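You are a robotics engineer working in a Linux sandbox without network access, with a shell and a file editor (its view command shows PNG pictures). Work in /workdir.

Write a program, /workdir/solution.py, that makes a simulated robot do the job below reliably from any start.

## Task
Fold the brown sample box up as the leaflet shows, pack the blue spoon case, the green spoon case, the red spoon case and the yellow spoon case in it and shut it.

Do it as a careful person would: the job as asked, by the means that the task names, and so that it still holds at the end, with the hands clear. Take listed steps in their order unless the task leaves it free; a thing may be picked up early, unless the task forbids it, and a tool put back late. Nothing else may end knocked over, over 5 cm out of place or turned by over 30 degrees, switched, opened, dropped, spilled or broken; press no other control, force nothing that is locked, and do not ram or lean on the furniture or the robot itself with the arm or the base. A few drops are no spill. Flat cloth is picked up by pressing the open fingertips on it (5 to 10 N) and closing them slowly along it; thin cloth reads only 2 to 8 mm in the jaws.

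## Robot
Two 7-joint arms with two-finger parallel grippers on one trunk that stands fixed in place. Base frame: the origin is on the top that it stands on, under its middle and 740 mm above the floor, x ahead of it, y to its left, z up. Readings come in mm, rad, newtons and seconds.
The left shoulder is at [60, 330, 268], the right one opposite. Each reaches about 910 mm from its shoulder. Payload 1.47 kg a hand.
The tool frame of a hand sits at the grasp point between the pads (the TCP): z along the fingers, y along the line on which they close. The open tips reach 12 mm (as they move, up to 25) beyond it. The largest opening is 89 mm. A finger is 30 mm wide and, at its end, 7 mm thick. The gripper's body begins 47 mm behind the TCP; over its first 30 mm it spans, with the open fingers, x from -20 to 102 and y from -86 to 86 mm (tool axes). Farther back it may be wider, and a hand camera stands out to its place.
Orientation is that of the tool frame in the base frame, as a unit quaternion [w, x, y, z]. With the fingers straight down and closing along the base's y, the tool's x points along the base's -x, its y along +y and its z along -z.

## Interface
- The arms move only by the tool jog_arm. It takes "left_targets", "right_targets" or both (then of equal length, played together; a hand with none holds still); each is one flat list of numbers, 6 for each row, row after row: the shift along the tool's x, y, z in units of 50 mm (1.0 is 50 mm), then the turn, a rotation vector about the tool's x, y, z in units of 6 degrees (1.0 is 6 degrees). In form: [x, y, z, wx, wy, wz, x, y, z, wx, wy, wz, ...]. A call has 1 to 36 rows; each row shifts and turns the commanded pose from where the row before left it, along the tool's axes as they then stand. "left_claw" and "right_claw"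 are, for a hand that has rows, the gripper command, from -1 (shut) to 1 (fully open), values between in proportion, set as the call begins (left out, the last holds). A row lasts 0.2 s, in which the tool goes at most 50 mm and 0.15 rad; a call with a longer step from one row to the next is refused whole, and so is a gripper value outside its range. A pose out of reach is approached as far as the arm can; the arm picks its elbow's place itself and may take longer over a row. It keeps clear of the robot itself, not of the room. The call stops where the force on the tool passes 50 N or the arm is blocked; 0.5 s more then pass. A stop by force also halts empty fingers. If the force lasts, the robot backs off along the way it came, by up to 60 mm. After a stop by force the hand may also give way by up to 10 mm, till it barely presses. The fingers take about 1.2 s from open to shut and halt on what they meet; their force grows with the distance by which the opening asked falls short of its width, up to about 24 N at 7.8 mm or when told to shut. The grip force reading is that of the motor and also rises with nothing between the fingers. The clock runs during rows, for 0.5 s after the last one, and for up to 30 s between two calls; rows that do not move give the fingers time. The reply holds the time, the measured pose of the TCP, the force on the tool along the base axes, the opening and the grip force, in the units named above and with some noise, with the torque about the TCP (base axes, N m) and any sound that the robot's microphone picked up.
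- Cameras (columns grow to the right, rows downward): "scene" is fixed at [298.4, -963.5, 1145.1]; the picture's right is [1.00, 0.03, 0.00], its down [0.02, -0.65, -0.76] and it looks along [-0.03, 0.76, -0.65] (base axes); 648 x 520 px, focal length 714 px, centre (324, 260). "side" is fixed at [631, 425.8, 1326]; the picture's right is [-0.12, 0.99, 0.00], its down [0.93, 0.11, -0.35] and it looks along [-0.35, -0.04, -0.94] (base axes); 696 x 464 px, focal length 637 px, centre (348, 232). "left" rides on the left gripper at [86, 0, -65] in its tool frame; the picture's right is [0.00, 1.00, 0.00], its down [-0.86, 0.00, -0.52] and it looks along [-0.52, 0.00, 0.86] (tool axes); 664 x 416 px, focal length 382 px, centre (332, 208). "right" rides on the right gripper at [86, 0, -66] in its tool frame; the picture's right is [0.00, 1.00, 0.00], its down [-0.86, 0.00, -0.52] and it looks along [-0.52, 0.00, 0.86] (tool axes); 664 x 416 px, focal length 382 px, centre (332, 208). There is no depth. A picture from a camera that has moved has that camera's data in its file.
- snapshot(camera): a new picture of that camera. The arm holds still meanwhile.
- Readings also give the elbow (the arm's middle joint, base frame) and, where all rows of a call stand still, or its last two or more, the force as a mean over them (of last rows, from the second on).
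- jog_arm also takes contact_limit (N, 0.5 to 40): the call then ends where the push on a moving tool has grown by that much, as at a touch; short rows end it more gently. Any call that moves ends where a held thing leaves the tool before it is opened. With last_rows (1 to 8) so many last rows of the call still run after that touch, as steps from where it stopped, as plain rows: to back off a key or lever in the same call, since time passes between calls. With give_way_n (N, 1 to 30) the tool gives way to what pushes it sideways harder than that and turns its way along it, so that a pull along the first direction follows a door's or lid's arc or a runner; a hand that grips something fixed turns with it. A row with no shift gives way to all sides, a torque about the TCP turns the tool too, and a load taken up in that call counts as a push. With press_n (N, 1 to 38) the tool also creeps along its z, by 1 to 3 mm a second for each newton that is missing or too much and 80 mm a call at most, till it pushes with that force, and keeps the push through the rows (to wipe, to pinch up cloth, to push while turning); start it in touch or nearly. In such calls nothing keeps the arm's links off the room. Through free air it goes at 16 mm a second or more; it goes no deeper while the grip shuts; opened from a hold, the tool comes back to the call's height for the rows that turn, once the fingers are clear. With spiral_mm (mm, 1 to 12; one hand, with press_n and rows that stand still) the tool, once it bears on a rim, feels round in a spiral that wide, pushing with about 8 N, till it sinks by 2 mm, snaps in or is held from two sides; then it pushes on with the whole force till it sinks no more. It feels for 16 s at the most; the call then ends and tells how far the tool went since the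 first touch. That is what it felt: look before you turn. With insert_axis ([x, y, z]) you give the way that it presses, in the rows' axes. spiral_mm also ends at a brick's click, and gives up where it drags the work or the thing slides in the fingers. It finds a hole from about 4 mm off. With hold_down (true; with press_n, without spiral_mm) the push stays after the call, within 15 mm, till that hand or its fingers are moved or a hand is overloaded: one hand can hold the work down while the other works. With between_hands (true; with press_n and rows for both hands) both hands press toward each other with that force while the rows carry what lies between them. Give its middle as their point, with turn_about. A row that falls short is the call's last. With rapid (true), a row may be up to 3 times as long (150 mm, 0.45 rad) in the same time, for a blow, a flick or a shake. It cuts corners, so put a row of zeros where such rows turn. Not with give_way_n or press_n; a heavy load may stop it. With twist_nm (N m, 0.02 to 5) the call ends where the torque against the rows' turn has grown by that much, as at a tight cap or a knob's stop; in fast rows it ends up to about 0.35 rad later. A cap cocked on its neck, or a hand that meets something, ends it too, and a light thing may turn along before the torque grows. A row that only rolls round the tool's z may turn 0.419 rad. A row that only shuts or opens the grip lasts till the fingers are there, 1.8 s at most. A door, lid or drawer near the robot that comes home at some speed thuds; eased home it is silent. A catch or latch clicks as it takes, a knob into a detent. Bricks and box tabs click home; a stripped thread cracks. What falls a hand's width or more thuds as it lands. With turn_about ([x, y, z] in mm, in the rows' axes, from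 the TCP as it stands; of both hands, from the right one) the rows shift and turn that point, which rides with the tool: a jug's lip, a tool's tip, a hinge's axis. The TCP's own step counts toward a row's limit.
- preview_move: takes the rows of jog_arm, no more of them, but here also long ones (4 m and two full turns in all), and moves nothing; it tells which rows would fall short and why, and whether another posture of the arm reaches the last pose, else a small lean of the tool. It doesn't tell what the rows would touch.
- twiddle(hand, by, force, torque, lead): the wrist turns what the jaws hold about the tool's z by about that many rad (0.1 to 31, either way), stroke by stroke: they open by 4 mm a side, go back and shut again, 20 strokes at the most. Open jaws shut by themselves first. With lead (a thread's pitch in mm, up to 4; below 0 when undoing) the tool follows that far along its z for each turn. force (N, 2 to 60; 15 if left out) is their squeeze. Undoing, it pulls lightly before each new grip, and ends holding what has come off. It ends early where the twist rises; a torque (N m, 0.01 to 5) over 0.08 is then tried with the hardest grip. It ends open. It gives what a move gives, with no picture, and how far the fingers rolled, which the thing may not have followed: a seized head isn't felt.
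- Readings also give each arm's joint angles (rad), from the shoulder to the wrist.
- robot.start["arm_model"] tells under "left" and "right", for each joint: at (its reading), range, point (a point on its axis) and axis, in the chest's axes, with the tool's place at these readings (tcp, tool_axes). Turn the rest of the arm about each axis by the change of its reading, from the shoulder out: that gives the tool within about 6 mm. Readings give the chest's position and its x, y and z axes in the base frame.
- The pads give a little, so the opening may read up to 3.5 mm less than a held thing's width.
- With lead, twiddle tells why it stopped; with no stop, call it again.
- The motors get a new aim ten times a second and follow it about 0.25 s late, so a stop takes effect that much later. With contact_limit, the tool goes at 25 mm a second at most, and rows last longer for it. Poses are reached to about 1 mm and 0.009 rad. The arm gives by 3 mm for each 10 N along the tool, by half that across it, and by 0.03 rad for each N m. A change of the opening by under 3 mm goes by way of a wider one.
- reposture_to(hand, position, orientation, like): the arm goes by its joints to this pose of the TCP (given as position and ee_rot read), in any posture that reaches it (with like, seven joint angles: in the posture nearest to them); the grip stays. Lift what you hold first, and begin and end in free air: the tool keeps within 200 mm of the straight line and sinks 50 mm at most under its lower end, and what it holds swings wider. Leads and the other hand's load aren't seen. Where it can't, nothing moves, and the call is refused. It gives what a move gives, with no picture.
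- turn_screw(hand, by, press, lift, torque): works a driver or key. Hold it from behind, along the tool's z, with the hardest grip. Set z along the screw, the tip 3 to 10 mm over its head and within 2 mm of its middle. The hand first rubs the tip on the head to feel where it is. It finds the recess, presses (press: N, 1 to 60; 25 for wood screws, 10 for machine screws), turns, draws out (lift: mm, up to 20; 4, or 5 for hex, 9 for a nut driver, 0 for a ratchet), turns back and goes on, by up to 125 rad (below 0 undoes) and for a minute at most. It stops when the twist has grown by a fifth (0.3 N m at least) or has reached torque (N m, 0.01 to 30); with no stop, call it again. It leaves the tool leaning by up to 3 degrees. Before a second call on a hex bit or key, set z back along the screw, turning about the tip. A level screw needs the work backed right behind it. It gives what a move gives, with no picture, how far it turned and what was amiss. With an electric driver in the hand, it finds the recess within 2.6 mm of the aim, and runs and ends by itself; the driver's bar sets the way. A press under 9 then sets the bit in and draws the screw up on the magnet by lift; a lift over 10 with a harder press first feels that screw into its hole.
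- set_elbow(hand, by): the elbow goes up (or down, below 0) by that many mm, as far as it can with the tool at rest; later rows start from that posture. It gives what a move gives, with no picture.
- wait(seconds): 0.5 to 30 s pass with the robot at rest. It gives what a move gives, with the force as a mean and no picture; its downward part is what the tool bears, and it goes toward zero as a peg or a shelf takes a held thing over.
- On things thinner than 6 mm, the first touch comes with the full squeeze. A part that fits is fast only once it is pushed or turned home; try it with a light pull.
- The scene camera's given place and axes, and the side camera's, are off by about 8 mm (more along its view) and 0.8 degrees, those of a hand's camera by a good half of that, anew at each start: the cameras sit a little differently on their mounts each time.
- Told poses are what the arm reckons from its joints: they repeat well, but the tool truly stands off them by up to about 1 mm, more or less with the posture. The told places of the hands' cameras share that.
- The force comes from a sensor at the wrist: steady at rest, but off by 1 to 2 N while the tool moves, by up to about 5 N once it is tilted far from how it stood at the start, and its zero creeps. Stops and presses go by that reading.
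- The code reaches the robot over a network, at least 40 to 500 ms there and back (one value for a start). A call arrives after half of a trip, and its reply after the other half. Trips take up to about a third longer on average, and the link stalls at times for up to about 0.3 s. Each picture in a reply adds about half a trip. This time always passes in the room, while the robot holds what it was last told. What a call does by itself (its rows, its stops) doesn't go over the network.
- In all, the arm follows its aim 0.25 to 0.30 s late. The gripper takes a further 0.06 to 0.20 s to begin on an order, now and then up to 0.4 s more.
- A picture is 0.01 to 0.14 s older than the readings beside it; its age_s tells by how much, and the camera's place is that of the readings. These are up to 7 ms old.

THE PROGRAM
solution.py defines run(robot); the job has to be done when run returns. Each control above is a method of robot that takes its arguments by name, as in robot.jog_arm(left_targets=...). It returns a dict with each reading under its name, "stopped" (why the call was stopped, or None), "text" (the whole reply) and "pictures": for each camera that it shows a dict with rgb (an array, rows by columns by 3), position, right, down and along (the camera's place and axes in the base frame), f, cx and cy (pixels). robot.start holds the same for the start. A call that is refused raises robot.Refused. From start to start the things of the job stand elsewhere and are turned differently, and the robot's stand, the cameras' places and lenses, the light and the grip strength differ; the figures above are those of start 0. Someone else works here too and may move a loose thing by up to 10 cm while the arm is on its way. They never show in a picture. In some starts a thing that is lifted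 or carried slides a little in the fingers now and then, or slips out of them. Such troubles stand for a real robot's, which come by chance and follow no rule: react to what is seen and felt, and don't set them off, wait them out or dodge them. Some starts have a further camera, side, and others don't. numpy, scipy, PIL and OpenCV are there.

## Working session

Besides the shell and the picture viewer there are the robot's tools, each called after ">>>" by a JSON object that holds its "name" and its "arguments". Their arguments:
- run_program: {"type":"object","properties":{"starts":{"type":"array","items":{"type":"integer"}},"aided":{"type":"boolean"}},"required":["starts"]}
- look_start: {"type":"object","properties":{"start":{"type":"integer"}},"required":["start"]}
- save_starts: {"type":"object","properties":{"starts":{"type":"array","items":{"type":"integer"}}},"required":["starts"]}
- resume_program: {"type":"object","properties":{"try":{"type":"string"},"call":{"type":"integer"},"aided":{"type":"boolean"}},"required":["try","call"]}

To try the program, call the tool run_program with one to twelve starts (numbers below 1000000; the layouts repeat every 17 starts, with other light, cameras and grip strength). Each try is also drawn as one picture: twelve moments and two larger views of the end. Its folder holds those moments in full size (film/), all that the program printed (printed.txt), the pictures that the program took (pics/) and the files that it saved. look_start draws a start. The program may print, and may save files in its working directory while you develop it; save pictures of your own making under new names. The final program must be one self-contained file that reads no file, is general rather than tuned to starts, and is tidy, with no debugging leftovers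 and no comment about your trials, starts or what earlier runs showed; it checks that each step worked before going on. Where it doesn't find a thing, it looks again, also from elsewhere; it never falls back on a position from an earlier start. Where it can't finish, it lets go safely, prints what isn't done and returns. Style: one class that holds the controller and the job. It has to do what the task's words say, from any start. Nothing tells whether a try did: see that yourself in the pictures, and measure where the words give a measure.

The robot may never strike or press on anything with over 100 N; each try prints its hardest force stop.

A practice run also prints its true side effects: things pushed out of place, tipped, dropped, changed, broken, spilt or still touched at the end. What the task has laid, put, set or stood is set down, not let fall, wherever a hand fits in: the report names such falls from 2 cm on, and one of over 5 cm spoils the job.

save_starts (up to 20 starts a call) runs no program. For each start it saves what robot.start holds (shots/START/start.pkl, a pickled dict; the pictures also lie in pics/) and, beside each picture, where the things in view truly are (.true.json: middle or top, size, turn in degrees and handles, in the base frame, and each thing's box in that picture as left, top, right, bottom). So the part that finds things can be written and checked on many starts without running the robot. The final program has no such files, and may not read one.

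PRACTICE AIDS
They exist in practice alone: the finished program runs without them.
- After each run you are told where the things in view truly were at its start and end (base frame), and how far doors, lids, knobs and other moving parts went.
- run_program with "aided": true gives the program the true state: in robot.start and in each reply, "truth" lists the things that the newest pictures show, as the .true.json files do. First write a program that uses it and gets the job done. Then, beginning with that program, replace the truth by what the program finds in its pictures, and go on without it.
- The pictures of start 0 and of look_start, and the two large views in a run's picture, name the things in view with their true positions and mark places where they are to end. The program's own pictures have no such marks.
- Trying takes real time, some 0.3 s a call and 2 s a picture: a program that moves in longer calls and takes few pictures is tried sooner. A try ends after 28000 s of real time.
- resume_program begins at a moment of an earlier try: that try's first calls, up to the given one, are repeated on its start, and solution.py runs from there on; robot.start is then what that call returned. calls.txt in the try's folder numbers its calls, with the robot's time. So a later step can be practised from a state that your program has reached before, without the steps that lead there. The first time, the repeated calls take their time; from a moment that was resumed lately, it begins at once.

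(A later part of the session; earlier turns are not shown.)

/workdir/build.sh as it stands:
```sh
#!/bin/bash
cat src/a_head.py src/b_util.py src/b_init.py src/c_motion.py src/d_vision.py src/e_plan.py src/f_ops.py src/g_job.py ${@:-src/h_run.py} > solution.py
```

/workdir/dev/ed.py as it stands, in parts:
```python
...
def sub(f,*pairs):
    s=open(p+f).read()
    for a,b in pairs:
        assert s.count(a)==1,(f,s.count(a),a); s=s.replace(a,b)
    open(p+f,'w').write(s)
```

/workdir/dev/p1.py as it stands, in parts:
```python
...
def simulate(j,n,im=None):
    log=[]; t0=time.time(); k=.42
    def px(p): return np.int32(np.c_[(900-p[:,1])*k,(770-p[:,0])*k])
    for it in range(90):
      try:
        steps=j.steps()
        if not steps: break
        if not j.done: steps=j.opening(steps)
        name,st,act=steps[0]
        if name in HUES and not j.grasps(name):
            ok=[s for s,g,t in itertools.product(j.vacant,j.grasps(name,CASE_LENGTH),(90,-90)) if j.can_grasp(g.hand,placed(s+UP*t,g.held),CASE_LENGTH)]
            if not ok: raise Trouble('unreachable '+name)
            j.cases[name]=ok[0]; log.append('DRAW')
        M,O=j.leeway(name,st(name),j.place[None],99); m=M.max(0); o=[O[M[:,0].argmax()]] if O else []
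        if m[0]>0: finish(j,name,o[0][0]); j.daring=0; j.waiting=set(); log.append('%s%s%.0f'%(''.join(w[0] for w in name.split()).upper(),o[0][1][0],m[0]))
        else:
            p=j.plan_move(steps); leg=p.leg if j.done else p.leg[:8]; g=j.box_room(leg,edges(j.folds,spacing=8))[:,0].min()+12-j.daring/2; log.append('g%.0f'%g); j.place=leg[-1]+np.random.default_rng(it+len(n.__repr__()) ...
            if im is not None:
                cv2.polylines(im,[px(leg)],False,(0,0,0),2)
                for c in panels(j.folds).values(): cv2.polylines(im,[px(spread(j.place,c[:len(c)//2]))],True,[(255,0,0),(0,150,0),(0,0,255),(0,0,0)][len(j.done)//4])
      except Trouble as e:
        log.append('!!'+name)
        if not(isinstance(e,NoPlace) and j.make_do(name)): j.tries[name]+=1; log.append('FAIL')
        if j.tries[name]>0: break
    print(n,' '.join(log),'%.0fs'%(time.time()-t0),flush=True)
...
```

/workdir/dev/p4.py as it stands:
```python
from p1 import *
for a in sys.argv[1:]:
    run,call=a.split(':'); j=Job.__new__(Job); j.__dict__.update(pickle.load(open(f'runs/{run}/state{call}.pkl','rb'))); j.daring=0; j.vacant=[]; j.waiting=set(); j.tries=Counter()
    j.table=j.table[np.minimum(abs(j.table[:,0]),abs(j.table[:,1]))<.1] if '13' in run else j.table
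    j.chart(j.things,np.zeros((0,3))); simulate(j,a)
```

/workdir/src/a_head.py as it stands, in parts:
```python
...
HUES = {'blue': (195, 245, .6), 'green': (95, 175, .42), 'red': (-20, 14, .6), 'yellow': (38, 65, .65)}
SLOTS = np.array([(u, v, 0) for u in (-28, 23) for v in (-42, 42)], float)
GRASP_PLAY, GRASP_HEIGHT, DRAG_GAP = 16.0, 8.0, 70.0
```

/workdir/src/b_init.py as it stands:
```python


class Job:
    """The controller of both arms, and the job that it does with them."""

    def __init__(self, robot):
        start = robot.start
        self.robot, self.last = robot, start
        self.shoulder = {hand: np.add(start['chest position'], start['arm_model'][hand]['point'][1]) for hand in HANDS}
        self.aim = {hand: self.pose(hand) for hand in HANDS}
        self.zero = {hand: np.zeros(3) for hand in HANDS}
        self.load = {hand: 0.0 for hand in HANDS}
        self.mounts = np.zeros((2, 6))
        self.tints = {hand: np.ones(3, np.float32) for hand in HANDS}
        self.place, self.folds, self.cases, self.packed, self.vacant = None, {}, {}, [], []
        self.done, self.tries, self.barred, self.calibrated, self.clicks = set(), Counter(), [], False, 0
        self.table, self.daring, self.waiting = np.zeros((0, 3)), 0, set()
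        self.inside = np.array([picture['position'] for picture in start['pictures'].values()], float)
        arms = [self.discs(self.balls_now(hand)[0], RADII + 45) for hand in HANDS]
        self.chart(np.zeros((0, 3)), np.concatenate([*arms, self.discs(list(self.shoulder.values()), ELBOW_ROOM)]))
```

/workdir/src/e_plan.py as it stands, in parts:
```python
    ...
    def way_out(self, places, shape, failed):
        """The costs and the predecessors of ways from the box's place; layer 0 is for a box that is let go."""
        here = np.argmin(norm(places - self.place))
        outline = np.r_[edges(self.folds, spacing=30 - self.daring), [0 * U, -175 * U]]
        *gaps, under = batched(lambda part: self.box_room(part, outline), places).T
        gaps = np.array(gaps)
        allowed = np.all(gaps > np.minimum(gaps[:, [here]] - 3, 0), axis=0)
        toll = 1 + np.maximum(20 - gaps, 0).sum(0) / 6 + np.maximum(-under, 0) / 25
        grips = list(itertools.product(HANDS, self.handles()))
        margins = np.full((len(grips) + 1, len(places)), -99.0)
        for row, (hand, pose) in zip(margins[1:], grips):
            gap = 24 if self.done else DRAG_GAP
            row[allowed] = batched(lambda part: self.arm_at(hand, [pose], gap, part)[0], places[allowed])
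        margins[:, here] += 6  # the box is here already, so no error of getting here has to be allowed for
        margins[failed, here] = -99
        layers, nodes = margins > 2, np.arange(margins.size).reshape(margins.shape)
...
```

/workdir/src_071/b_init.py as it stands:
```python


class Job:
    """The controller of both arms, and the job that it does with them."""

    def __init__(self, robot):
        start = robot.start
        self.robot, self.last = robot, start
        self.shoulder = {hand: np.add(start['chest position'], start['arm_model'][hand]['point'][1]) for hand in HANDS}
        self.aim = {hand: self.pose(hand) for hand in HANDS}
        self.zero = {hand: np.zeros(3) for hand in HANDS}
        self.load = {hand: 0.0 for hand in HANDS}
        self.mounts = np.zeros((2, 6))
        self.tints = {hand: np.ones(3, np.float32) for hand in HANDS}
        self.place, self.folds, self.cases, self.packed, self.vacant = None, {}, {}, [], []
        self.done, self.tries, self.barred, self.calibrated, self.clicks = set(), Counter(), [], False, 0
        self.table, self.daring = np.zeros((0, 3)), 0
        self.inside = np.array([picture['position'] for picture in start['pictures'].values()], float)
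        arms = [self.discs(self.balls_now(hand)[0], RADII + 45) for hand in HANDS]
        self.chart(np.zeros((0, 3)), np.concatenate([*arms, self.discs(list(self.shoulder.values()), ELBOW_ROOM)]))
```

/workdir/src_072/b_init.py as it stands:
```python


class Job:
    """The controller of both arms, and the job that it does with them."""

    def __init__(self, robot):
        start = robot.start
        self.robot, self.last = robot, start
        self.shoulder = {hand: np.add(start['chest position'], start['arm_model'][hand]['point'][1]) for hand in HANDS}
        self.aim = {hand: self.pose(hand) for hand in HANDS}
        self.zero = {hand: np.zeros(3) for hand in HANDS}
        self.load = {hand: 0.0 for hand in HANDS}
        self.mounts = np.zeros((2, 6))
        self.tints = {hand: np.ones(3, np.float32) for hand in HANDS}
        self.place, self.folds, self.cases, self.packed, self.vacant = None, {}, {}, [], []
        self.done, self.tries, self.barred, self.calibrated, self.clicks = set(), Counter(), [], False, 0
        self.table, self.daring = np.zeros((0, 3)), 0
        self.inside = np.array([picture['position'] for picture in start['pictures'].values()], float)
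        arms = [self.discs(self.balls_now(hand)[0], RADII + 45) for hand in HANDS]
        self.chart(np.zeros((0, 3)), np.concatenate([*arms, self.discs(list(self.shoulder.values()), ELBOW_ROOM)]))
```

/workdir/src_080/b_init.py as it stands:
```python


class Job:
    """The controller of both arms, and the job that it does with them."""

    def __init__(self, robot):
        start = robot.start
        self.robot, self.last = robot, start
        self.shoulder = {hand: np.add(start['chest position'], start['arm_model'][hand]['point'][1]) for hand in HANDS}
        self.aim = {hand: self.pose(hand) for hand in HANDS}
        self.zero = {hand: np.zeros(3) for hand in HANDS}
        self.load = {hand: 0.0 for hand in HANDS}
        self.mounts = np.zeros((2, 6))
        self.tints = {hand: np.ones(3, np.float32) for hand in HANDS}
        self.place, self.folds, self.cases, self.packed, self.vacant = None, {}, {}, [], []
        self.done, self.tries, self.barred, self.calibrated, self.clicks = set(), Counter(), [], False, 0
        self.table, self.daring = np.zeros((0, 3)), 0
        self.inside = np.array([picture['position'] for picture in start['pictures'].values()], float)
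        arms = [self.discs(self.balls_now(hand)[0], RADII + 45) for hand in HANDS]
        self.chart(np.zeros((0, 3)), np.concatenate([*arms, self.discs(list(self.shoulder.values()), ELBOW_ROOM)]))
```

```bash
cd /workdir; cat > /tmp/e.py <<'E'
exec(open('dev/ed.py').read())
sub('a_head.py',("for v in (-42, 42)]","for v in (-40, 40)]"))
sub('e_plan.py',("toll = 1 + np.maximum(20 - gaps, 0).sum(0) / 6 + np.maximum(-under, 0) / 25","toll = 1 + np.maximum(20 - gaps, 0).sum(0) / 6 + 2 * np.maximum(-gaps[0], 0) + np.maximum(-under, 0) / 25"))
E
python /tmp/e.py; ./build.sh; sed -i 's/o=\[O\[M\[:,0\].argmax()\]\] if O/o=[O[M[:-1,0].argmax()]] if O/' dev/p1.py
grep -h "TROUBLE" runs/06[4-9]*/log.txt runs/07*/log.txt runs/080*/log.txt | sed 's/[0-9]\+/N/g; s/blue\|green\|red\|yellow/C/g' | cut -c1-130 | sort | uniq -c | sort -rn | head -40; ls -d runs/06[4-9]* runs/07* runs/080* | wc -l; grep -l "slipped out\|left the tool" runs/06[4-9]*/log.txt runs/07*/log.txt runs/080*/log.txt
(timeout 400 python dev/p4.py 080_start80:70 080_start97:61 080_start70:70 080_start83:61 > /tmp/a.txt 2>&1 &  timeout 400 python dev/p4.py 080_start100:71 079_start59:73 079_start60:69 079_start53:65 079_start63:73 > /tmp/b.txt 2>&1; wait); cat /tmp/a.txt /tmp/b.txt
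```

```text
     33 !! TROUBLE front wall the front wall is N mm thick
     30 !! TROUBLE left side there is no place for the box where the left side can be reached
     15 !! TROUBLE front wall the inner wall did not stand up between the fingers
     14 !! TROUBLE C the C case is not where it was
     11 !! TROUBLE front wall stopped in row N (left hand): the force on the tool passed its limit at N N (the readings are from after the
     11 !! TROUBLE back wall the back wall stands at only N degrees
      9 !! TROUBLE right side there is no place for the box where the right side can be reached
      9 !! TROUBLE C stopped in row N (right hand): the force on the tool changed by as much as was asked; the commanded pose now lies on 
      8 !! TROUBLE left back ear there is no place for the box where the left back ear can be reached
      8 !! TROUBLE front wall stopped in row N (right hand): the force on the tool changed by as much as was asked; the commanded pose now
      7 !! TROUBLE lid the lid jams at N degrees
      7 !! TROUBLE left side stopped in row N (right hand): the force on the tool changed by as much as was asked; the commanded pose now 
      7 !! TROUBLE front wall stopped in row N (left hand): the force on the tool changed by as much as was asked; the commanded pose now 
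      7 !! TROUBLE back wall the right hand has not got the card
      6 !! TROUBLE lid stopped in row N (right hand): the force on the tool passed its limit at N N (the readings are from after the stop)
      5 !! TROUBLE lid the right hand has not got the card
      5 !! TROUBLE lid the box is not where it was
      5 !! TROUBLE front wall the front wall stands at only N degrees
      5 !! TROUBLE front wall the edge slips off the fingers
      5 !! TROUBLE front wall stopped in row N (right hand): the force on the tool passed its limit at N N (the readings are from after th
      5 !! TROUBLE C the C case is not in the fingers
      4 !! TROUBLE right side stopped in row N (right hand): the force on the tool changed by as much as was asked; the commanded pose now
      4 !! TROUBLE back wall stopped in row N (right hand): the force on the tool changed by as much as was asked; the commanded pose now 
      3 !! TROUBLE left side stopped in row N (right hand): the force on the tool passed its limit at N N (the readings are from after the
      3 !! TROUBLE front wall the right hand finds nothing to press on
      3 !! TROUBLE front wall the left hand stayed N mm short of its aim
      3 !! TROUBLE C the C case cannot be reached
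      3 !! TROUBLE C stopped in row N (left hand): the force on the tool changed by as much as was asked; the commanded pose now lies on t
      2 !! TROUBLE right wing the right wing stands at only N degrees
      2 !! TROUBLE right front ear the box is not where it was
      2 !! TROUBLE right back ear there is no place for the box where the right back ear can be reached
      2 !! TROUBLE left wing there is no place for the box where the left wing can be reached
      2 !! TROUBLE front wall the right hand stayed N mm short of its aim
      2 !! TROUBLE front wall the left hand finds nothing to press on
      2 !! TROUBLE front wall the box is not where it was
      2 !! TROUBLE back wall stopped in row N (right hand): the force on the tool passed its limit at N N (the readings are from after the
      2 !! TROUBLE C the C case has moved
      2 !! TROUBLE C stopped (left hand): the held thing left the tool; the commanded pose is now the measuC one
      1 !! TROUBLE right side stopped in row N (left hand): the force on the tool passed its limit at N N (the readings are from after the
      1 !! TROUBLE right side stopped in row N (left hand): the force on the tool changed by as much as was asked; the commanded pose now 
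76
runs/064_start0/log.txt
runs/065_start13/log.txt
runs/066_start0/log.txt
runs/066_start13/log.txt
runs/066_start2/log.txt
runs/066_start4/log.txt
runs/066_start8/log.txt
runs/070_start20/log.txt
runs/070_start21/log.txt
runs/070_start23/log.txt
runs/070_start26/log.txt
runs/070_start29/log.txt
runs/070_start30/log.txt
runs/070_start31/log.txt
runs/070_start32/log.txt
runs/071_start18/log.txt
runs/071_start20/log.txt
runs/071_start21/log.txt
runs/071_start22/log.txt
runs/071_start24/log.txt
runs/071_start28/log.txt
runs/071_start29/log.txt
runs/071_start33/log.txt
runs/072_start34/log.txt
runs/072_start36/log.txt
runs/072_start40/log.txt
runs/072_start42/log.txt
runs/072_start43/log.txt
runs/072_start44/log.txt
runs/072_start46/log.txt
runs/072_start47/log.txt
runs/072_start48/log.txt
runs/072_start49/log.txt
runs/072_start50/log.txt
runs/075_start42/log.txt
runs/076_start42/log.txt
runs/078_start42/log.txt
runs/079_start51/log.txt
runs/079_start52/log.txt
runs/079_start53/log.txt
runs/079_start54/log.txt
runs/079_start55/log.txt
runs/079_start59/log.txt
runs/079_start60/log.txt
runs/079_start62/log.txt
runs/079_start63/log.txt
runs/079_start64/log.txt
runs/079_start66/log.txt
runs/079_start68/log.txt
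runs/080_start100/log.txt
runs/080_start69/log.txt
runs/080_start70/log.txt
runs/080_start71/log.txt
runs/080_start72/log.txt
runs/080_start73/log.txt
runs/080_start74/log.txt
runs/080_start76/log.txt
runs/080_start77/log.txt
runs/080_start80/log.txt
runs/080_start97/log.txt
080_start80:70 LWl11 g6 >r17(86,144,80) !!left side LSr4 g6 >r13(263,144,-10) RSl7 LFEr10 LBEr23 RFEr27 g7 >r12(237,372,31) g9 >r3(263,422,31) g31 >l19(284,291,-79) RBEl20 FWr11 g32 >l18(312,417,72) g30 >l6(290,294,91) RWl18 Fr14 Br40 Gr31 Rl18 g20 >l19(314,119,-88) Yl40 BWl14 Ll18 58s
080_start97:61 LWl7 g5 >l19(37,120,81) LSr13 g22 >r17(239,196,-40) RSl22 LFEr33 g20 >r5(238,173,-9) LBEr24 RFEl15 g10 >l27(286,545,-20) g32 >l13(286,245,-81) RBEl19 FWr6 g29 >l24(282,339,100) RWr9 Fr24 Bl15 Gl10 g32 >l18(307,414,-40) Rl40 Yl40 g23 >l14(282,87,-98) BWl16 g27 >r3(308,136,-89) Ll26 54s
080_start70:70 LWl11 g38 >l10(127,-295,155) g34 >r12(304,-269,55) LSr32 RSl16 LFEr20 LBEr22 RFEl38 g17 >r8(228,-197,125) g10 >l9(231,-296,-166) g10 >r15(307,-246,-26) RBEl40 FWr24 g25 >r8(303,-327,-85) RWr17 Fl38 Br40 Gr40 g32 >r18(327,-177,85) Rr40 Yr40 BWr14 Lr24 22s
080_start83:61 LWl8 !!left side !!left side g11 >l21(245,147,-16) LSr17 RSl3 LFEr2 LBEr18 RFEl17 g26 >r10(219,374,35) g17 >r3(245,424,34) g18 >l20(291,293,-75) RBEl27 FWr13 g35 >l20(294,420,86) g36 >l6(297,296,95) RWl26 Fr34 Bl37 Gr39 Rl25 g14 >l21(296,97,-95) Yl40 BWl20 g28 >r2(323,121,-86) Ll26 52s
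080_start100:71 RWr6 g10 >l13(269,197,-76) LSr14 g24 >r4(243,169,-45) RSl23 LFEr36 g31 >l15(293,447,-114) LBEl31 g32 >l6(269,322,-94) RFEr20 RBEl22 g29 >l3(295,372,-105) FWr21 g23 >r21(317,223,25) g28 >l7(295,274,84) LWl14 Fr23 Br40 Gr31 Rl21 g37 >l22(294,450,-45) Yl40 g21 >l15(321,124,-86) BWl14 Ll17 50s
079_start59:73 Fr0 g37 >l22(390,312,174) LSl19 RSr36 LFEl29 LBEl39 RFEr27 g36 >r5(343,263,-146) RBEl25 FWr27 g13 >l11(319,339,124) LWl9 RWr10 Br30 Gr38 g9 >l21(190,-17,114) Rr40 Yr33 BWr33 g34 >l21(339,308,155) g40 >r6(262,185,-154) Ll25 30s
079_start60:69 g60 >l3(58,-118,-179) Fl29 g14 >l21(381,283,162) LSl40 RSr26 LFEl30 LBEl32 RFEr23 RBEr2 g13 >l15(281,181,72) FWl16 LWl18 g27 >r4(231,131,102) RWr23 Br40 Gr40 Rr40 Yr40 g17 >r26(279,131,-138) BWl13 g17 >r4(229,204,-147) Ll13 25s
079_start53:65 LWl11 g30 >r22(326,-270,45) LSr19 RSl21 LFEr29 LBEr26 RFEl40 g28 >r20(278,130,55) RBEr6 FWl17 g32 >r21(304,-369,-95) RWr11 Fl39 Br40 Gr40 g15 >r20(325,-150,85) Rr40 Yr40 BWr23 Lr21 21s
079_start63:73 LWl10 g6 >l19(37,119,80) LSr13 g13 >r16(239,169,-40) RSl14 LFEr13 g18 >r3(239,146,-20) LBEr5 RFEl12 g12 >l37(311,469,-91) RBEl25 g19 >l24(311,294,99) FWl11 RWl6 Fr14 Br34 Gr40 Rl15 g15 >l21(289,70,-100) Yr25 BWl3 g15 >r7(289,218,-88) Ll24 39s
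```

```bash
cd /workdir; for f in $(grep -l "TROUBLE.*held thing left" runs/06[4-9]*/log.txt runs/07*/log.txt runs/080*/log.txt); do echo $f; n=$(grep -n "TROUBLE.*held thing left" $f | head -1 | cut -d: -f1); sed -n "$((n-6)),$((n+30))p" $f | grep -v "FIT\|TRU \|TEXT\|ARM" | cut -c1-170; done; grep -h "CASE.*true" runs/07*/log.txt runs/080*/log.txt | grep -v ", [0-4])$" | grep -v "true None" | head -20
```

```text
runs/066_start4/log.txt
  CASE green [256.1 419.1  84. ] 0.73 true ([257.0, 419.0, 14.0], 84.0, 0)
649 1094s jog pack L [ 419.8 -188.    61.9] F[ 0.1 -0.1 -0.2] g52.0 
650 1096s jog pack L [ 421.3 -184.    32.3] F[0.1 0.1 0.1] g52.0 
651 1099s jog pack/grip L [ 421.1 -184.    32.2] F[-0.1  0.1  0.2] g37.5 
652 1100s jog pack/rise L [ 421.1 -183.4  124.8] F[ 0.1 -0.3 -0.6] g10.5 
653 1101s rep pack/travel L [ 421.3 -183.6  124.8] F[ 0.1 -0.3 -0.2] g0.0 stopped (left hand): the held thing left the tool; the commanded pose is now the measured one
!! TROUBLE green stopped (left hand): the held thing left the tool; the commanded pose is now the measured one
654 1102s jog locate/overlook L [ 421.2 -182.9  269.8] F[-0.2 -0.2 -0.6] g0.0 
655 1103s jog locate/overlook R [-220.8    0.4  198.2] F[-0.1  0.1 -0.3] g0.0 
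656 snap left locate/look/snap
657 snap right locate/look/snap
== STEP green call 657 try 1 t 1103 real 1934
658 1106s rep find_cases/travel L [ 200.3 -148.1  270.5] F[-0.2 -0.3  0.1] g0.0 
659 snap left find_cases/snap
  CASE green None 0.38 true ([253.0, 418.0, 14.0], 79.0, 0)
660 1110s rep find_cases/travel L [169.6 -85.  270.2] F[-0.2 -0.6 -0.6] g0.0 
661 snap left find_cases/snap
  CASE green [253.4 419.2  78. ] 0.70 true ([253.0, 418.0, 14.0], 79.0, 0)
662 1114s rep pack/travel L [ 415.5 -186.8  125.3] F[-0.1  0.  -0.6] g0.0 
663 1117s jog pack/grip L [ 415.6 -186.7  125.1] F[-0.2 -0.  -0.4] g52.5 
664 snap left pack/snap
  CASE green [252.5 417.4  78. ] 0.73 true ([253.0, 418.0, 14.0], 79.0, 0)
665 1119s jog pack L [ 418.4 -177.1   61.7] F[-0.  -0.1 -0.7] g52.5 
666 1121s jog pack L [ 420.9 -174.5   32.4] F[-0.1 -0.5 -0.4] g52.5 
667 1123s jog pack/grip L [ 420.9 -174.2   32.3] F[ 0.3 -0.5 -0.2] g37.5 
668 1124s jog pack/rise L [ 420.4 -173.8  125.7] F[-0.4 -0.5 -1.2] g37.5 
669 1127s rep pack/travel L [ 258.9 -148.4  124.5] F[ 0.1 -0.9 -0.6] g37.5 
670 1129s rep pack/travel L [ 22.4 -41.9 125.1] F[-0.3 -0.5 -0.9] g37.5 
671 snap left confirm/look/snap
672 1130s jog pack/set_down L [ 23.8 -42.3 124.8] F[-0.2 -0.2 -0.7] g37.5 
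runs/071_start21/log.txt
  CASE blue [250.8 322.9  90. ] 0.84 true ([251.0, 322.0, 14.0], 89.0, 0)
490 963s jog pack/carry/take L [535.4 -48.4  61.5] F[-0.4 -0.3  0.1] g51.5 
491 966s jog pack/carry/take L [534.9 -44.3  31.7] F[-0.  -0.5  0.3] g51.5 
492 968s jog carry/take/grip L [535.1 -44.6  31.8] F[-0.1 -0.5  0.5] g37.4 
493 970s jog pack/carry/rise L [535.3 -44.1 125.3] F[-0.1 -0.7  0.3] g22.3 
494 971s rep pack/carry/travel L [535.2 -44.3 125.2] F[-0.3 -0.1  0.2] g0.0 stopped (left hand): the held thing left the tool; the commanded pose is now the measured one
!! TROUBLE blue stopped (left hand): the held thing left the tool; the commanded pose is now the measured one
495 972s jog recover/locate/overlook L [535.5 -44.4 173.8] F[ 0.1 -0.4  0.1] g0.0 
496 974s jog recover/locate/overlook R [-223.6  -31.8  270.2] F[ 0.1  0.4 -0.1] g0.0 
497 snap left locate/look/snap
498 snap right locate/look/snap
== STEP blue call 498 try 1 t 974 real 1691
499 978s rep find_cases/travel L [457.7 -86.2 270. ] F[-0.1 -0.3  0.2] g0.0 
500 snap left find_cases/snap
  CASE blue [242.9 323.7  90. ] 0.66 true ([245.0, 322.0, 14.0], 90.0, 0)
501 982s rep carry/take/travel L [779.4  -6.6 249.8] F[-0.2 -0.4  0.5] g0.0 
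502 984s rep carry/take/travel R [  42.  -174.5  124.7] F[-0.1  0.  -0.1] g0.0 
503 988s rep carry/take/travel R [534.6 -51.5 125.5] F[ 0.1 -0.   0. ] g0.0 
504 990s jog carry/take/grip R [534.6 -51.5 125.4] F[ 0.2  0.1 -0.3] g51.8 
505 snap right carry/take/snap
  CASE blue [244.6 321.8  90. ] 0.83 true ([245.0, 322.0, 14.0], 90.0, 0)
506 994s jog pack/carry/take R [533.3 -44.5  63.2] F[-0.  -0.1  0.2] g51.8 
507 996s jog pack/carry/take R [533.8 -40.2  32.4] F[ 0.1  0.2 -0.1] g51.8 
508 999s jog carry/take/grip R [534.  -40.3  32.5] F[-0.1  0.1  0.5] g37.4 
509 1001s jog pack/carry/rise R [533.7 -40.1 124.8] F[-0.3  0.3 -0.3] g37.4 
510 1004s rep pack/carry/travel R [ 22.6 -42.  124.7] F[ 0.3  0.3 -0.2] g37.4 
511 snap right confirm/look/snap
512 1006s jog pack/carry/set_down R [ 23.3 -41.6 124.6] F[ 0.2 -0.  -0.2] g37.4 
513 1011s jog pack/carry/set_down R [ 23.2 -42.4  33.6] F[0.2 0.2 0. ] g37.1 stopped in row 19 (right hand): the force on the tool changed by as much as was asked; the co
514 1013s jog carry/set_down/grip R [ 23.2 -42.4  33.7] F[-0.1  0.4  0.1] g44.6 
  CASE blue None 0.00 true ([321.0, -260.0, 147.0], -70.0, 8)
  CASE blue None 0.27 true ([349.0, -249.0, 247.0], 90.0, 8)
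  CASE blue None 0.00 true ([349.0, -249.0, 247.0], 90.0, 8)
  CASE blue None 0.00 true ([448.0, -298.0, 246.0], 90.0, 8)
  CASE blue None 0.27 true ([449.0, -299.0, 247.0], -180.0, 8)
  CASE blue None 0.00 true ([449.0, -299.0, 247.0], 180.0, 8)
  CASE blue None 0.00 true ([449.0, -298.0, 247.0], 120.0, 8)
  CASE blue None 0.00 true ([449.0, -298.0, 247.0], 120.0, 8)
  CASE blue None 0.23 true ([299.0, -300.0, 247.0], -90.0, 7)
  CASE blue None 0.00 true ([299.0, -300.0, 247.0], -90.0, 7)
  CASE blue None 0.00 true ([250.0, 49.0, 247.0], -90.0, 7)
  CASE blue None 0.00 true ([250.0, 49.0, 247.0], -90.0, 7)
  CASE blue None 0.00 true ([350.0, -299.0, 247.0], -60.0, 7)
  CASE blue None 0.30 true ([300.0, -250.0, 247.0], -180.0, 8)
  CASE blue None 0.33 true ([249.0, 1.0, 246.0], -30.0, 7)
  CASE blue None 0.05 true ([349.0, -199.0, 247.0], 90.0, 7)
  CASE blue None 0.20 true ([250.0, 50.0, 247.0], -60.0, 7)
  CASE blue [613.1  71.2  81. ] 0.44 true ([249.0, 51.0, 247.0], 0.0, 7)
  CASE blue None 0.00 true ([668.0, 52.0, 12.0], 76.0, 175)
  CASE blue None 0.00 true ([641.0, 52.0, 11.0], 57.0, 177)
```

```bash
cd /workdir; ./build.sh; awk 'length>120' solution.py | head; python -c "import ast;ast.parse(open('solution.py').read())"; grep -n "open(\|pickle\|truth" solution.py; md5sum solution.py; rm -rf src_081; cp -r src src_081
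```

```text
7db4e4da7e90aa44c86d31a7301a1600  solution.py
```

>>> {"name": "run_program", "arguments": {"starts": [200,201,202,203,204,205,206,207,208,212,213,216]}}

```text
start 200: the program ran to its end; ended at 1314 s after 689 calls; force stops 0; side effects: none; picture: runs/081_start200/film.png
truly, at the start (base frame, mm): brown sample box middle [200.0, 125.0, 2.0], turned 108.0 degrees; blue spoon case middle [218.0, 490.0, 14.0], turned -87.0 degrees; brown sample box inside top [198.0, 124.0, 3.0], turned 108.0 degrees; green spoon case middle [217.0, 392.0, 14.0], turned -92.0 degrees; red spoon case middle [292.0, 490.0, 14.0], turned -94.0 degrees; yellow spoon case middle [291.0, 392.0, 14.0], turned -88.0 degrees; blue t-shirt middle [-31.0, 651.0, 22.0], its own corners (two of the hem, then the upper outer ends) [[-190.0, 760.0, 40.0], [80.0, 751.0, 34.0], [126.0, 628.0, 20.0], [-169.0, 605.0, 36.0]], the middle of its top edge [4.0, 526.0, 44.0], 23% lying open; laundry basket middle [-35.0, 650.0, 25.0], turned 90.0 degrees; brown sample box left front ear middle [323.0, 44.0, 2.0], turned to -0.0 degrees (shut 90.0, open 0.0); brown sample box inner wall middle [336.0, 169.0, 2.0], turned to -0.0 degrees (shut 90.0, open 0.0); brown sample box wall top middle [311.0, 161.0, 2.0], turned to -0.0 degrees (shut 90.0, open 0.0); brown sample box front wall middle [286.0, 153.0, 2.0], turned to -0.0 degrees (shut 90.0, open 0.0); brown sample box left side middle [235.0, 15.0, 2.0], turned to 0.0 degrees (shut 90.0, open 0.0); steel tray middle [255.0, 441.0, 6.0], turned -90.0 degrees; brown sample box left back ear middle [149.0, -12.0, 2.0], turned to 0.0 degrees (shut 90.0, open 0.0); brown sample box right front ear middle [252.0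, 263.0, 2.0], turned to -0.0 degrees (shut 90.0, open 0.0)
truly, at the end (base frame, mm): brown sample box middle [234.0, -242.0, 2.0], turned -141.0 degrees; blue spoon case middle [218.0, -299.0, 13.0], turned -143.0 degrees; brown sample box inside top [235.0, -244.0, 3.0], turned -141.0 degrees; green spoon case middle [184.0, -255.0, 13.0], turned -141.0 degrees; red spoon case middle [288.0, -243.0, 13.0], turned -140.0 degrees; yellow spoon case middle [251.0, -200.0, 13.0], turned -141.0 degrees; brown sample box wall top middle [194.0, -193.0, 49.0], turned to 87.1 degrees (shut 90.0, open 0.0); brown sample box lid flap middle [199.0, -200.0, 29.0], turned to 86.7 degrees (shut 90.0, open 0.0); brown sample box front wall middle [192.0, -191.0, 25.0], turned to 89.4 degrees (shut 90.0, open 0.0); brown sample box inner wall middle [196.0, -196.0, 26.0], turned to 92.0 degrees (shut 90.0, open 0.0); brown sample box right front ear middle [145.0, -233.0, 25.0], turned to 89.6 degrees (shut 90.0, open 0.0); brown sample box left front ear middle [243.0, -154.0, 25.0], turned to 89.6 degrees (shut 90.0, open 0.0); brown sample box lid middle [238.0, -248.0, 48.0], turned to 92.9 degrees (shut 90.0, open 0.0); brown sample box right lid wing middle [169.0, -300.0, 31.0], turned to 91.1 degrees (shut 90.0, open 0.0); brown sample box left lid wing middle [304.0, -191.0, 31.0], turned to 92.3 degrees (shut 90.0, open 0.0); brown sample box right side middle [162.0, -300.0, 25.0], turned to 89.2 degrees (shut 90.0, open 0.0)
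truly, parts that move: brown sample box left front ear turns from 90 (shut) to 0 (open) degrees: -0 at the start, -72.3 to 153.7 on the way, 89.6 at the end; brown sample box inner wall turns from 90 (shut) to 0 (open) degrees: -0 at the start, -5.6 to 109.3 on the way, 92 at the end; brown sample box wall top turns from 90 (shut) to 0 (open) degrees: -0 at the start, -0 to 98.7 on the way, 87.1 at the end; brown sample box front wall turns from 90 (shut) to 0 (open) degrees: -0 at the start, -0.1 to 90.6 on the way, 89.4 at the end; brown sample box left side turns from 90 (shut) to 0 (open) degrees: 0 at the start, 0 to 159.8 on the way, 89.2 at the end; brown sample box left back ear turns from 90 (shut) to 0 (open) degrees: 0 at the start, -72.3 to 152 on the way, 89.4 at the end; brown sample box right front ear turns from 90 (shut) to 0 (open) degrees: -0 at the start, -63.9 to 153.2 on the way, 89.6 at the end; brown sample box back wall turns from 90 (shut) to 0 (open) degrees: -0 at the start, -0.4 to 90.6 on the way, 87.3 at the end
Trying the yellow again: the yellow case is not in the fingers.
The box is folded, packed and shut.

start 201: the program ran to its end; ended at 1222 s after 663 calls; force stops 0; side effects: none; picture: runs/081_start201/film.png
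truly, at the start (base frame, mm): brown sample box middle [269.0, 265.0, 2.0], turned 113.0 degrees; blue spoon case middle [151.0, 518.0, 14.0], turned 91.0 degrees; brown sample box inside top [268.0, 265.0, 3.0], turned 113.0 degrees; green spoon case middle [154.0, 616.0, 14.0], turned 86.0 degrees; red spoon case middle [77.0, 520.0, 14.0], turned 84.0 degrees; yellow spoon case middle [80.0, 618.0, 14.0], turned 90.0 degrees; blue t-shirt middle [19.0, 851.0, 22.0], its own corners (two of the hem, then the upper outer ends) [[-140.0, 960.0, 40.0], [130.0, 951.0, 34.0], [176.0, 828.0, 20.0], [-119.0, 805.0, 36.0]], the middle of its top edge [54.0, 726.0, 44.0], 23% lying open; laundry basket middle [15.0, 850.0, 25.0], turned 90.0 degrees; steel tray middle [115.0, 568.0, 6.0], turned 88.0 degrees; brown sample box left front ear middle [399.0, 196.0, 2.0], turned to -0.0 degrees (shut 90.0, open 0.0); brown sample box left side middle [314.0, 159.0, 2.0], turned to 0.0 degrees (shut 90.0, open 0.0); brown sample box left back ear middle [232.0, 124.0, 2.0], turned to 0.0 degrees (shut 90.0, open 0.0); brown sample box wall top middle [377.0, 311.0, 2.0], turned to -0.0 degrees (shut 90.0, open 0.0); brown sample box front wall middle [352.0, 301.0, 2.0], turned to -0.0 degrees (shut 90.0, open 0.0); brown sample box inner wall middle [401.0, 322.0, 2.0], turned to -0.0 degrees (shut 90.0, open 0.0)
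truly, at the end (base frame, mm): brown sample box middle [316.0, 129.0, 2.0], turned 176.0 degrees; blue spoon case middle [274.0, 99.0, 13.0], turned -5.0 degrees; brown sample box inside top [316.0, 127.0, 3.0], turned 176.0 degrees; green spoon case middle [354.0, 94.0, 13.0], turned -2.0 degrees; red spoon case middle [281.0, 156.0, 13.0], turned -5.0 degrees; yellow spoon case middle [356.0, 151.0, 13.0], turned 177.0 degrees; brown sample box wall top middle [320.0, 193.0, 49.0], turned to 88.3 degrees (shut 90.0, open 0.0); brown sample box front wall middle [320.0, 196.0, 25.0], turned to 89.4 degrees (shut 90.0, open 0.0); brown sample box lid flap middle [320.0, 184.0, 28.0], turned to 86.5 degrees (shut 90.0, open 0.0); brown sample box inner wall middle [320.0, 189.0, 26.0], turned to 90.8 degrees (shut 90.0, open 0.0); brown sample box right front ear middle [258.0, 196.0, 25.0], turned to 89.6 degrees (shut 90.0, open 0.0); brown sample box left front ear middle [383.0, 189.0, 25.0], turned to 89.6 degrees (shut 90.0, open 0.0); brown sample box lid middle [316.0, 122.0, 48.0], turned to 93.1 degrees (shut 90.0, open 0.0); brown sample box right lid wing middle [230.0, 130.0, 30.0], turned to 91.9 degrees (shut 90.0, open 0.0); brown sample box left lid wing middle [402.0, 119.0, 30.0], turned to 91.9 degrees (shut 90.0, open 0.0); brown sample box right side middle [225.0, 135.0, 25.0], turned to 89.3 degrees (shut 90.0, open 0.0)
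truly, parts that move: brown sample box left front ear turns from 90 (shut) to 0 (open) degrees: -0 at the start, -59.3 to 150.9 on the way, 89.6 at the end; brown sample box left side turns from 90 (shut) to 0 (open) degrees: 0 at the start, 0 to 156.3 on the way, 89.1 at the end; brown sample box left back ear turns from 90 (shut) to 0 (open) degrees: 0 at the start, -59.2 to 153.5 on the way, 89.4 at the end; brown sample box wall top turns from 90 (shut) to 0 (open) degrees: -0 at the start, -0 to 98.7 on the way, 88.3 at the end; brown sample box front wall turns from 90 (shut) to 0 (open) degrees: -0 at the start, -0 to 90.7 on the way, 89.4 at the end; brown sample box inner wall turns from 90 (shut) to 0 (open) degrees: -0 at the start, -5.6 to 109.2 on the way, 90.8 at the end; brown sample box left lid wing turns from 90 (shut) to 0 (open) degrees: 0 at the start, 0 to 165.2 on the way, 91.9 at the end; brown sample box right side turns from 90 (shut) to 0 (open) degrees: 0 at the start, 0 to 154.3 on the way, 89.3 at the end
Trying the blue again: the blue case is not where it was.
Trying the yellow again: the yellow case is not in the fingers.
The box is folded, packed and shut.

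start 202: the program ran to its end; ended at 1452 s after 693 calls; force stops 0; side effects: none; picture: runs/081_start202/film.png
truly, at the start (base frame, mm): brown sample box middle [169.0, 147.0, 2.0], turned -96.0 degrees; blue spoon case middle [141.0, -143.0, 14.0], turned -16.0 degrees; brown sample box inside top [171.0, 146.0, 3.0], turned -96.0 degrees; green spoon case middle [234.0, -175.0, 14.0], turned -21.0 degrees; red spoon case middle [165.0, -73.0, 14.0], turned -23.0 degrees; yellow spoon case middle [258.0, -105.0, 14.0], turned -17.0 degrees; box leaflet middle [548.0, 224.0, 133.0], turned -88.0 degrees; brown sample box lid flap middle [424.0, 121.0, 2.0], turned to 0.0 degrees (shut 90.0, open 0.0); brown sample box left lid wing middle [357.0, 233.0, 2.0], turned to 0.0 degrees (shut 90.0, open 0.0); brown sample box lid middle [344.0, 129.0, 2.0], turned to -0.0 degrees (shut 90.0, open 0.0); brown sample box left back ear middle [270.0, 252.0, 2.0], turned to 0.0 degrees (shut 90.0, open 0.0); brown sample box back wall middle [259.0, 138.0, 2.0], turned to -0.0 degrees (shut 90.0, open 0.0); brown sample box right lid wing middle [336.0, 25.0, 2.0], turned to 0.0 degrees (shut 90.0, open 0.0); blue t-shirt middle [331.0, -400.0, 22.0], its own corners (two of the hem, then the upper outer ends) [[491.0, -510.0, 40.0], [221.0, -501.0, 34.0], [174.0, -378.0, 20.0], [469.0, -354.0, 36.0]], the middle of its top edge [296.0, -276.0, 44.0], 23% lying open; laundry basket middle [335.0, -400.0, 25.0], turned -90.0 degrees; steel tray middle [200.0, -124.0, 6.0], turned -19.0 degrees
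truly, at the end (base frame, mm): brown sample box middle [312.0, 345.0, 2.0], turned -176.0 degrees; blue spoon case middle [353.0, 315.0, 13.0], turned -176.0 degrees; brown sample box inside top [312.0, 343.0, 3.0], turned -176.0 degrees; green spoon case middle [349.0, 372.0, 13.0], turned -176.0 degrees; red spoon case middle [277.0, 307.0, 13.0], turned 5.0 degrees; yellow spoon case middle [271.0, 366.0, 13.0], turned -175.0 degrees; brown sample box wall top middle [307.0, 408.0, 49.0], turned to 88.3 degrees (shut 90.0, open 0.0); brown sample box lid middle [312.0, 338.0, 47.0], turned to 93.6 degrees (shut 90.0, open 0.0); brown sample box back wall middle [316.0, 277.0, 25.0], turned to 87.4 degrees (shut 90.0, open 0.0); brown sample box front wall middle [307.0, 411.0, 25.0], turned to 89.4 degrees (shut 90.0, open 0.0); brown sample box lid flap middle [307.0, 400.0, 27.0], turned to 86.1 degrees (shut 90.0, open 0.0); brown sample box inner wall middle [307.0, 404.0, 26.0], turned to 90.8 degrees (shut 90.0, open 0.0); brown sample box right back ear middle [251.0, 277.0, 25.0], turned to 89.4 degrees (shut 90.0, open 0.0); brown sample box left back ear middle [381.0, 286.0, 25.0], turned to 89.4 degrees (shut 90.0, open 0.0); brown sample box right front ear middle [245.0, 403.0, 25.0], turned to 89.6 degrees (shut 90.0, open 0.0); brown sample box left front ear middle [369.0, 413.0, 25.0], turned to 89.6 degrees (shut 90.0, open 0.0)
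truly, parts that move: brown sample box lid flap turns from 90 (shut) to 0 (open) degrees: 0 at the start, 0 to 142.7 on the way, 86.1 at the end; brown sample box left lid wing turns from 90 (shut) to 0 (open) degrees: 0 at the start, 0 to 165.5 on the way, 89.2 at the end; brown sample box lid turns from 90 (shut) to 0 (open) degrees: -0 at the start, -0.2 to 93.6 on the way, 93.6 at the end; brown sample box left back ear turns from 90 (shut) to 0 (open) degrees: 0 at the start, -44.5 to 152.1 on the way, 89.4 at the end; brown sample box back wall turns from 90 (shut) to 0 (open) degrees: -0 at the start, -0.5 to 90.6 on the way, 87.4 at the end; brown sample box right lid wing turns from 90 (shut) to 0 (open) degrees: 0 at the start, 0 to 163.2 on the way, 90.8 at the end; brown sample box right back ear turns from 90 (shut) to 0 (open) degrees: 0 at the start, -42.4 to 154.2 on the way, 89.4 at the end; brown sample box right side turns from 90 (shut) to 0 (open) degrees: 0 at the start, 0 to 151.4 on the way, 89.4 at the end
The box is folded, packed and shut.

start 203: the program ran to its end; ended at 1122 s after 609 calls; force stops 0; side effects: none; picture: runs/081_start203/film.png
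truly, at the start (base frame, mm): brown sample box middle [265.0, 105.0, 2.0], turned 112.0 degrees; blue spoon case middle [252.0, 485.0, 14.0], turned -82.0 degrees; brown sample box inside top [263.0, 105.0, 3.0], turned 112.0 degrees; green spoon case middle [260.0, 387.0, 14.0], turned -87.0 degrees; red spoon case middle [326.0, 491.0, 14.0], turned -89.0 degrees; yellow spoon case middle [334.0, 393.0, 14.0], turned -83.0 degrees; brown sample box left front ear middle [394.0, 33.0, 2.0], turned to -0.0 degrees (shut 90.0, open 0.0); brown sample box inner wall middle [398.0, 159.0, 2.0], turned to -0.0 degrees (shut 90.0, open 0.0); brown sample box wall top middle [374.0, 149.0, 2.0], turned to -0.0 degrees (shut 90.0, open 0.0); blue t-shirt middle [19.0, 701.0, 22.0], its own corners (two of the hem, then the upper outer ends) [[-140.0, 810.0, 40.0], [129.0, 801.0, 34.0], [176.0, 678.0, 20.0], [-119.0, 655.0, 36.0]], the middle of its top edge [54.0, 576.0, 44.0], 23% lying open; brown sample box front wall middle [349.0, 139.0, 2.0], turned to -0.0 degrees (shut 90.0, open 0.0); laundry basket middle [15.0, 700.0, 25.0], turned 90.0 degrees; brown sample box left side middle [308.0, -2.0, 2.0], turned to 0.0 degrees (shut 90.0, open 0.0); brown sample box right front ear middle [308.0, 246.0, 2.0], turned to -0.0 degrees (shut 90.0, open 0.0); brown sample box left back ear middle [225.0, -35.0, 2.0], turned to 0.0 degrees (shut 90.0, open 0.0); brown sample box back wall middle [181.0, 71.0, 2.0], turned to -0.0 degrees (shut 90.0, open 0.0)
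truly, at the end (base frame, mm): brown sample box middle [296.0, 27.0, 2.0], turned -175.0 degrees; blue spoon case middle [341.0, -3.0, 13.0], turned -175.0 degrees; brown sample box inside top [296.0, 25.0, 3.0], turned -175.0 degrees; green spoon case middle [260.0, -10.0, 13.0], turned -175.0 degrees; red spoon case middle [334.0, 52.0, 13.0], turned -175.0 degrees; yellow spoon case middle [254.0, 45.0, 13.0], turned -175.0 degrees; brown sample box wall top middle [291.0, 90.0, 49.0], turned to 88.4 degrees (shut 90.0, open 0.0); brown sample box front wall middle [290.0, 93.0, 25.0], turned to 89.4 degrees (shut 90.0, open 0.0); brown sample box lid flap middle [291.0, 82.0, 28.0], turned to 86.4 degrees (shut 90.0, open 0.0); brown sample box inner wall middle [291.0, 86.0, 26.0], turned to 90.7 degrees (shut 90.0, open 0.0); brown sample box right front ear middle [228.0, 85.0, 25.0], turned to 89.6 degrees (shut 90.0, open 0.0); brown sample box left front ear middle [353.0, 95.0, 25.0], turned to 89.6 degrees (shut 90.0, open 0.0); brown sample box lid middle [296.0, 20.0, 48.0], turned to 93.2 degrees (shut 90.0, open 0.0); brown sample box right lid wing middle [209.0, 15.0, 30.0], turned to 90.0 degrees (shut 90.0, open 0.0); brown sample box left lid wing middle [383.0, 29.0, 30.0], turned to 90.3 degrees (shut 90.0, open 0.0); brown sample box right side middle [204.0, 19.0, 25.0], turned to 89.3 degrees (shut 90.0, open 0.0)
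truly, parts that move: brown sample box left front ear turns from 90 (shut) to 0 (open) degrees: -0 at the start, -48.5 to 154.5 on the way, 89.6 at the end; brown sample box inner wall turns from 90 (shut) to 0 (open) degrees: -0 at the start, -5.9 to 108.9 on the way, 90.7 at the end; brown sample box wall top turns from 90 (shut) to 0 (open) degrees: -0 at the start, -0 to 98.5 on the way, 88.4 at the end; brown sample box front wall turns from 90 (shut) to 0 (open) degrees: -0 at the start, -0.1 to 90.6 on the way, 89.4 at the end; brown sample box left side turns from 90 (shut) to 0 (open) degrees: 0 at the start, 0 to 153.2 on the way, 89.2 at the end; brown sample box right front ear turns from 90 (shut) to 0 (open) degrees: -0 at the start, -70.7 to 149.5 on the way, 89.6 at the end; brown sample box left back ear turns from 90 (shut) to 0 (open) degrees: 0 at the start, -48.5 to 155.5 on the way, 89.4 at the end; brown sample box back wall turns from 90 (shut) to 0 (open) degrees: -0 at the start, -0.4 to 90.6 on the way, 87.3 at the end
The box is folded, packed and shut.

start 204: the program ran to its end; ended at 1069 s after 612 calls; force stops 0; side effects: none; picture: runs/081_start204/film.png
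truly, at the start (base frame, mm): brown sample box middle [269.0, 130.0, 2.0], turned 102.0 degrees; blue spoon case middle [264.0, 371.0, 14.0], turned 82.0 degrees; brown sample box inside top [267.0, 130.0, 3.0], turned 102.0 degrees; green spoon case middle [282.0, 467.0, 14.0], turned 77.0 degrees; red spoon case middle [191.0, 384.0, 14.0], turned 75.0 degrees; yellow spoon case middle [209.0, 481.0, 14.0], turned 81.0 degrees; blue t-shirt middle [19.0, 701.0, 22.0], its own corners (two of the hem, then the upper outer ends) [[-140.0, 810.0, 40.0], [130.0, 801.0, 34.0], [176.0, 678.0, 20.0], [-119.0, 655.0, 36.0]], the middle of its top edge [54.0, 576.0, 44.0], 23% lying open; laundry basket middle [15.0, 700.0, 25.0], turned 90.0 degrees; brown sample box left front ear middle [384.0, 38.0, 2.0], turned to -0.0 degrees (shut 90.0, open 0.0); brown sample box left side middle [293.0, 18.0, 2.0], turned to 0.0 degrees (shut 90.0, open 0.0); brown sample box front wall middle [357.0, 150.0, 2.0], turned to -0.0 degrees (shut 90.0, open 0.0); brown sample box wall top middle [383.0, 156.0, 2.0], turned to -0.0 degrees (shut 90.0, open 0.0); brown sample box inner wall middle [409.0, 161.0, 2.0], turned to -0.0 degrees (shut 90.0, open 0.0); brown sample box left back ear middle [206.0, -1.0, 2.0], turned to 0.0 degrees (shut 90.0, open 0.0); brown sample box back wall middle [180.0, 111.0, 2.0], turned to -0.0 degrees (shut 90.0, open 0.0); brown sample box right front ear middle [334.0, 263.0, 2.0], turned to -0.0 degrees (shut 90.0, open 0.0)
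truly, at the end (base frame, mm): brown sample box middle [304.0, -34.0, 2.0], turned -176.0 degrees; blue spoon case middle [346.0, -64.0, 13.0], turned -176.0 degrees; brown sample box inside top [304.0, -36.0, 3.0], turned -176.0 degrees; green spoon case middle [268.0, -65.0, 13.0], turned 4.0 degrees; red spoon case middle [264.0, -14.0, 13.0], turned 5.0 degrees; yellow spoon case middle [345.0, -8.0, 13.0], turned -176.0 degrees; brown sample box lid middle [305.0, -41.0, 49.0], turned to 92.5 degrees (shut 90.0, open 0.0); brown sample box back wall middle [309.0, -101.0, 25.0], turned to 87.3 degrees (shut 90.0, open 0.0); brown sample box left back ear middle [374.0, -92.0, 25.0], turned to 89.4 degrees (shut 90.0, open 0.0); brown sample box wall top middle [300.0, 30.0, 49.0], turned to 86.8 degrees (shut 90.0, open 0.0); brown sample box right lid wing middle [218.0, -44.0, 31.0], turned to 91.9 degrees (shut 90.0, open 0.0); brown sample box left lid wing middle [391.0, -32.0, 31.0], turned to 91.1 degrees (shut 90.0, open 0.0); brown sample box right side middle [213.0, -40.0, 25.0], turned to 89.2 degrees (shut 90.0, open 0.0); brown sample box lid flap middle [300.0, 21.0, 30.0], turned to 87.0 degrees (shut 90.0, open 0.0); brown sample box left side middle [396.0, -27.0, 25.0], turned to 89.2 degrees (shut 90.0, open 0.0); brown sample box inner wall middle [300.0, 26.0, 26.0], turned to 92.3 degrees (shut 90.0, open 0.0)
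truly, parts that move: brown sample box left front ear turns from 90 (shut) to 0 (open) degrees: -0 at the start, -57.9 to 149.8 on the way, 89.6 at the end; brown sample box left side turns from 90 (shut) to 0 (open) degrees: 0 at the start, 0 to 155.9 on the way, 89.2 at the end; brown sample box front wall turns from 90 (shut) to 0 (open) degrees: -0 at the start, -0 to 90.7 on the way, 89.4 at the end; brown sample box wall top turns from 90 (shut) to 0 (open) degrees: -0 at the start, -0 to 97.6 on the way, 86.8 at the end; brown sample box inner wall turns from 90 (shut) to 0 (open) degrees: -0 at the start, -1.4 to 108.7 on the way, 92.3 at the end; brown sample box left back ear turns from 90 (shut) to 0 (open) degrees: 0 at the start, -57.9 to 153.3 on the way, 89.4 at the end; brown sample box back wall turns from 90 (shut) to 0 (open) degrees: -0 at the start, -0.4 to 90.6 on the way, 87.3 at the end; brown sample box right front ear turns from 90 (shut) to 0 (open) degrees: -0 at the start, -45.5 to 151.6 on the way, 89.6 at the end
The box is folded, packed and shut.

start 205: the program ran to its end; ended at 1092 s after 608 calls; force stops 0; side effects: none; picture: runs/081_start205/film.png
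truly, at the start (base frame, mm): brown sample box middle [200.0, 258.0, 2.0], turned 99.0 degrees; blue spoon case middle [324.0, 514.0, 14.0], turned 88.0 degrees; brown sample box inside top [198.0, 258.0, 3.0], turned 99.0 degrees; green spoon case middle [334.0, 611.0, 14.0], turned 83.0 degrees; red spoon case middle [251.0, 521.0, 14.0], turned 81.0 degrees; yellow spoon case middle [260.0, 618.0, 14.0], turned 87.0 degrees; blue t-shirt middle [19.0, 751.0, 22.0], its own corners (two of the hem, then the upper outer ends) [[-140.0, 860.0, 40.0], [130.0, 851.0, 34.0], [176.0, 728.0, 20.0], [-119.0, 705.0, 36.0]], the middle of its top edge [54.0, 626.0, 44.0], 23% lying open; laundry basket middle [15.0, 750.0, 25.0], turned 90.0 degrees; brown sample box left front ear middle [310.0, 160.0, 2.0], turned to -0.0 degrees (shut 90.0, open 0.0); brown sample box inner wall middle [342.0, 282.0, 2.0], turned to 0.0 degrees (shut 90.0, open 0.0); brown sample box wall top middle [316.0, 277.0, 2.0], turned to -0.0 degrees (shut 90.0, open 0.0); brown sample box left side middle [219.0, 145.0, 2.0], turned to 0.0 degrees (shut 90.0, open 0.0); brown sample box front wall middle [289.0, 273.0, 2.0], turned to -0.0 degrees (shut 90.0, open 0.0); steel tray middle [292.0, 566.0, 6.0], turned 85.0 degrees; brown sample box left back ear middle [130.0, 130.0, 2.0], turned to 0.0 degrees (shut 90.0, open 0.0); brown sample box right front ear middle [272.0, 387.0, 2.0], turned to -0.0 degrees (shut 90.0, open 0.0)
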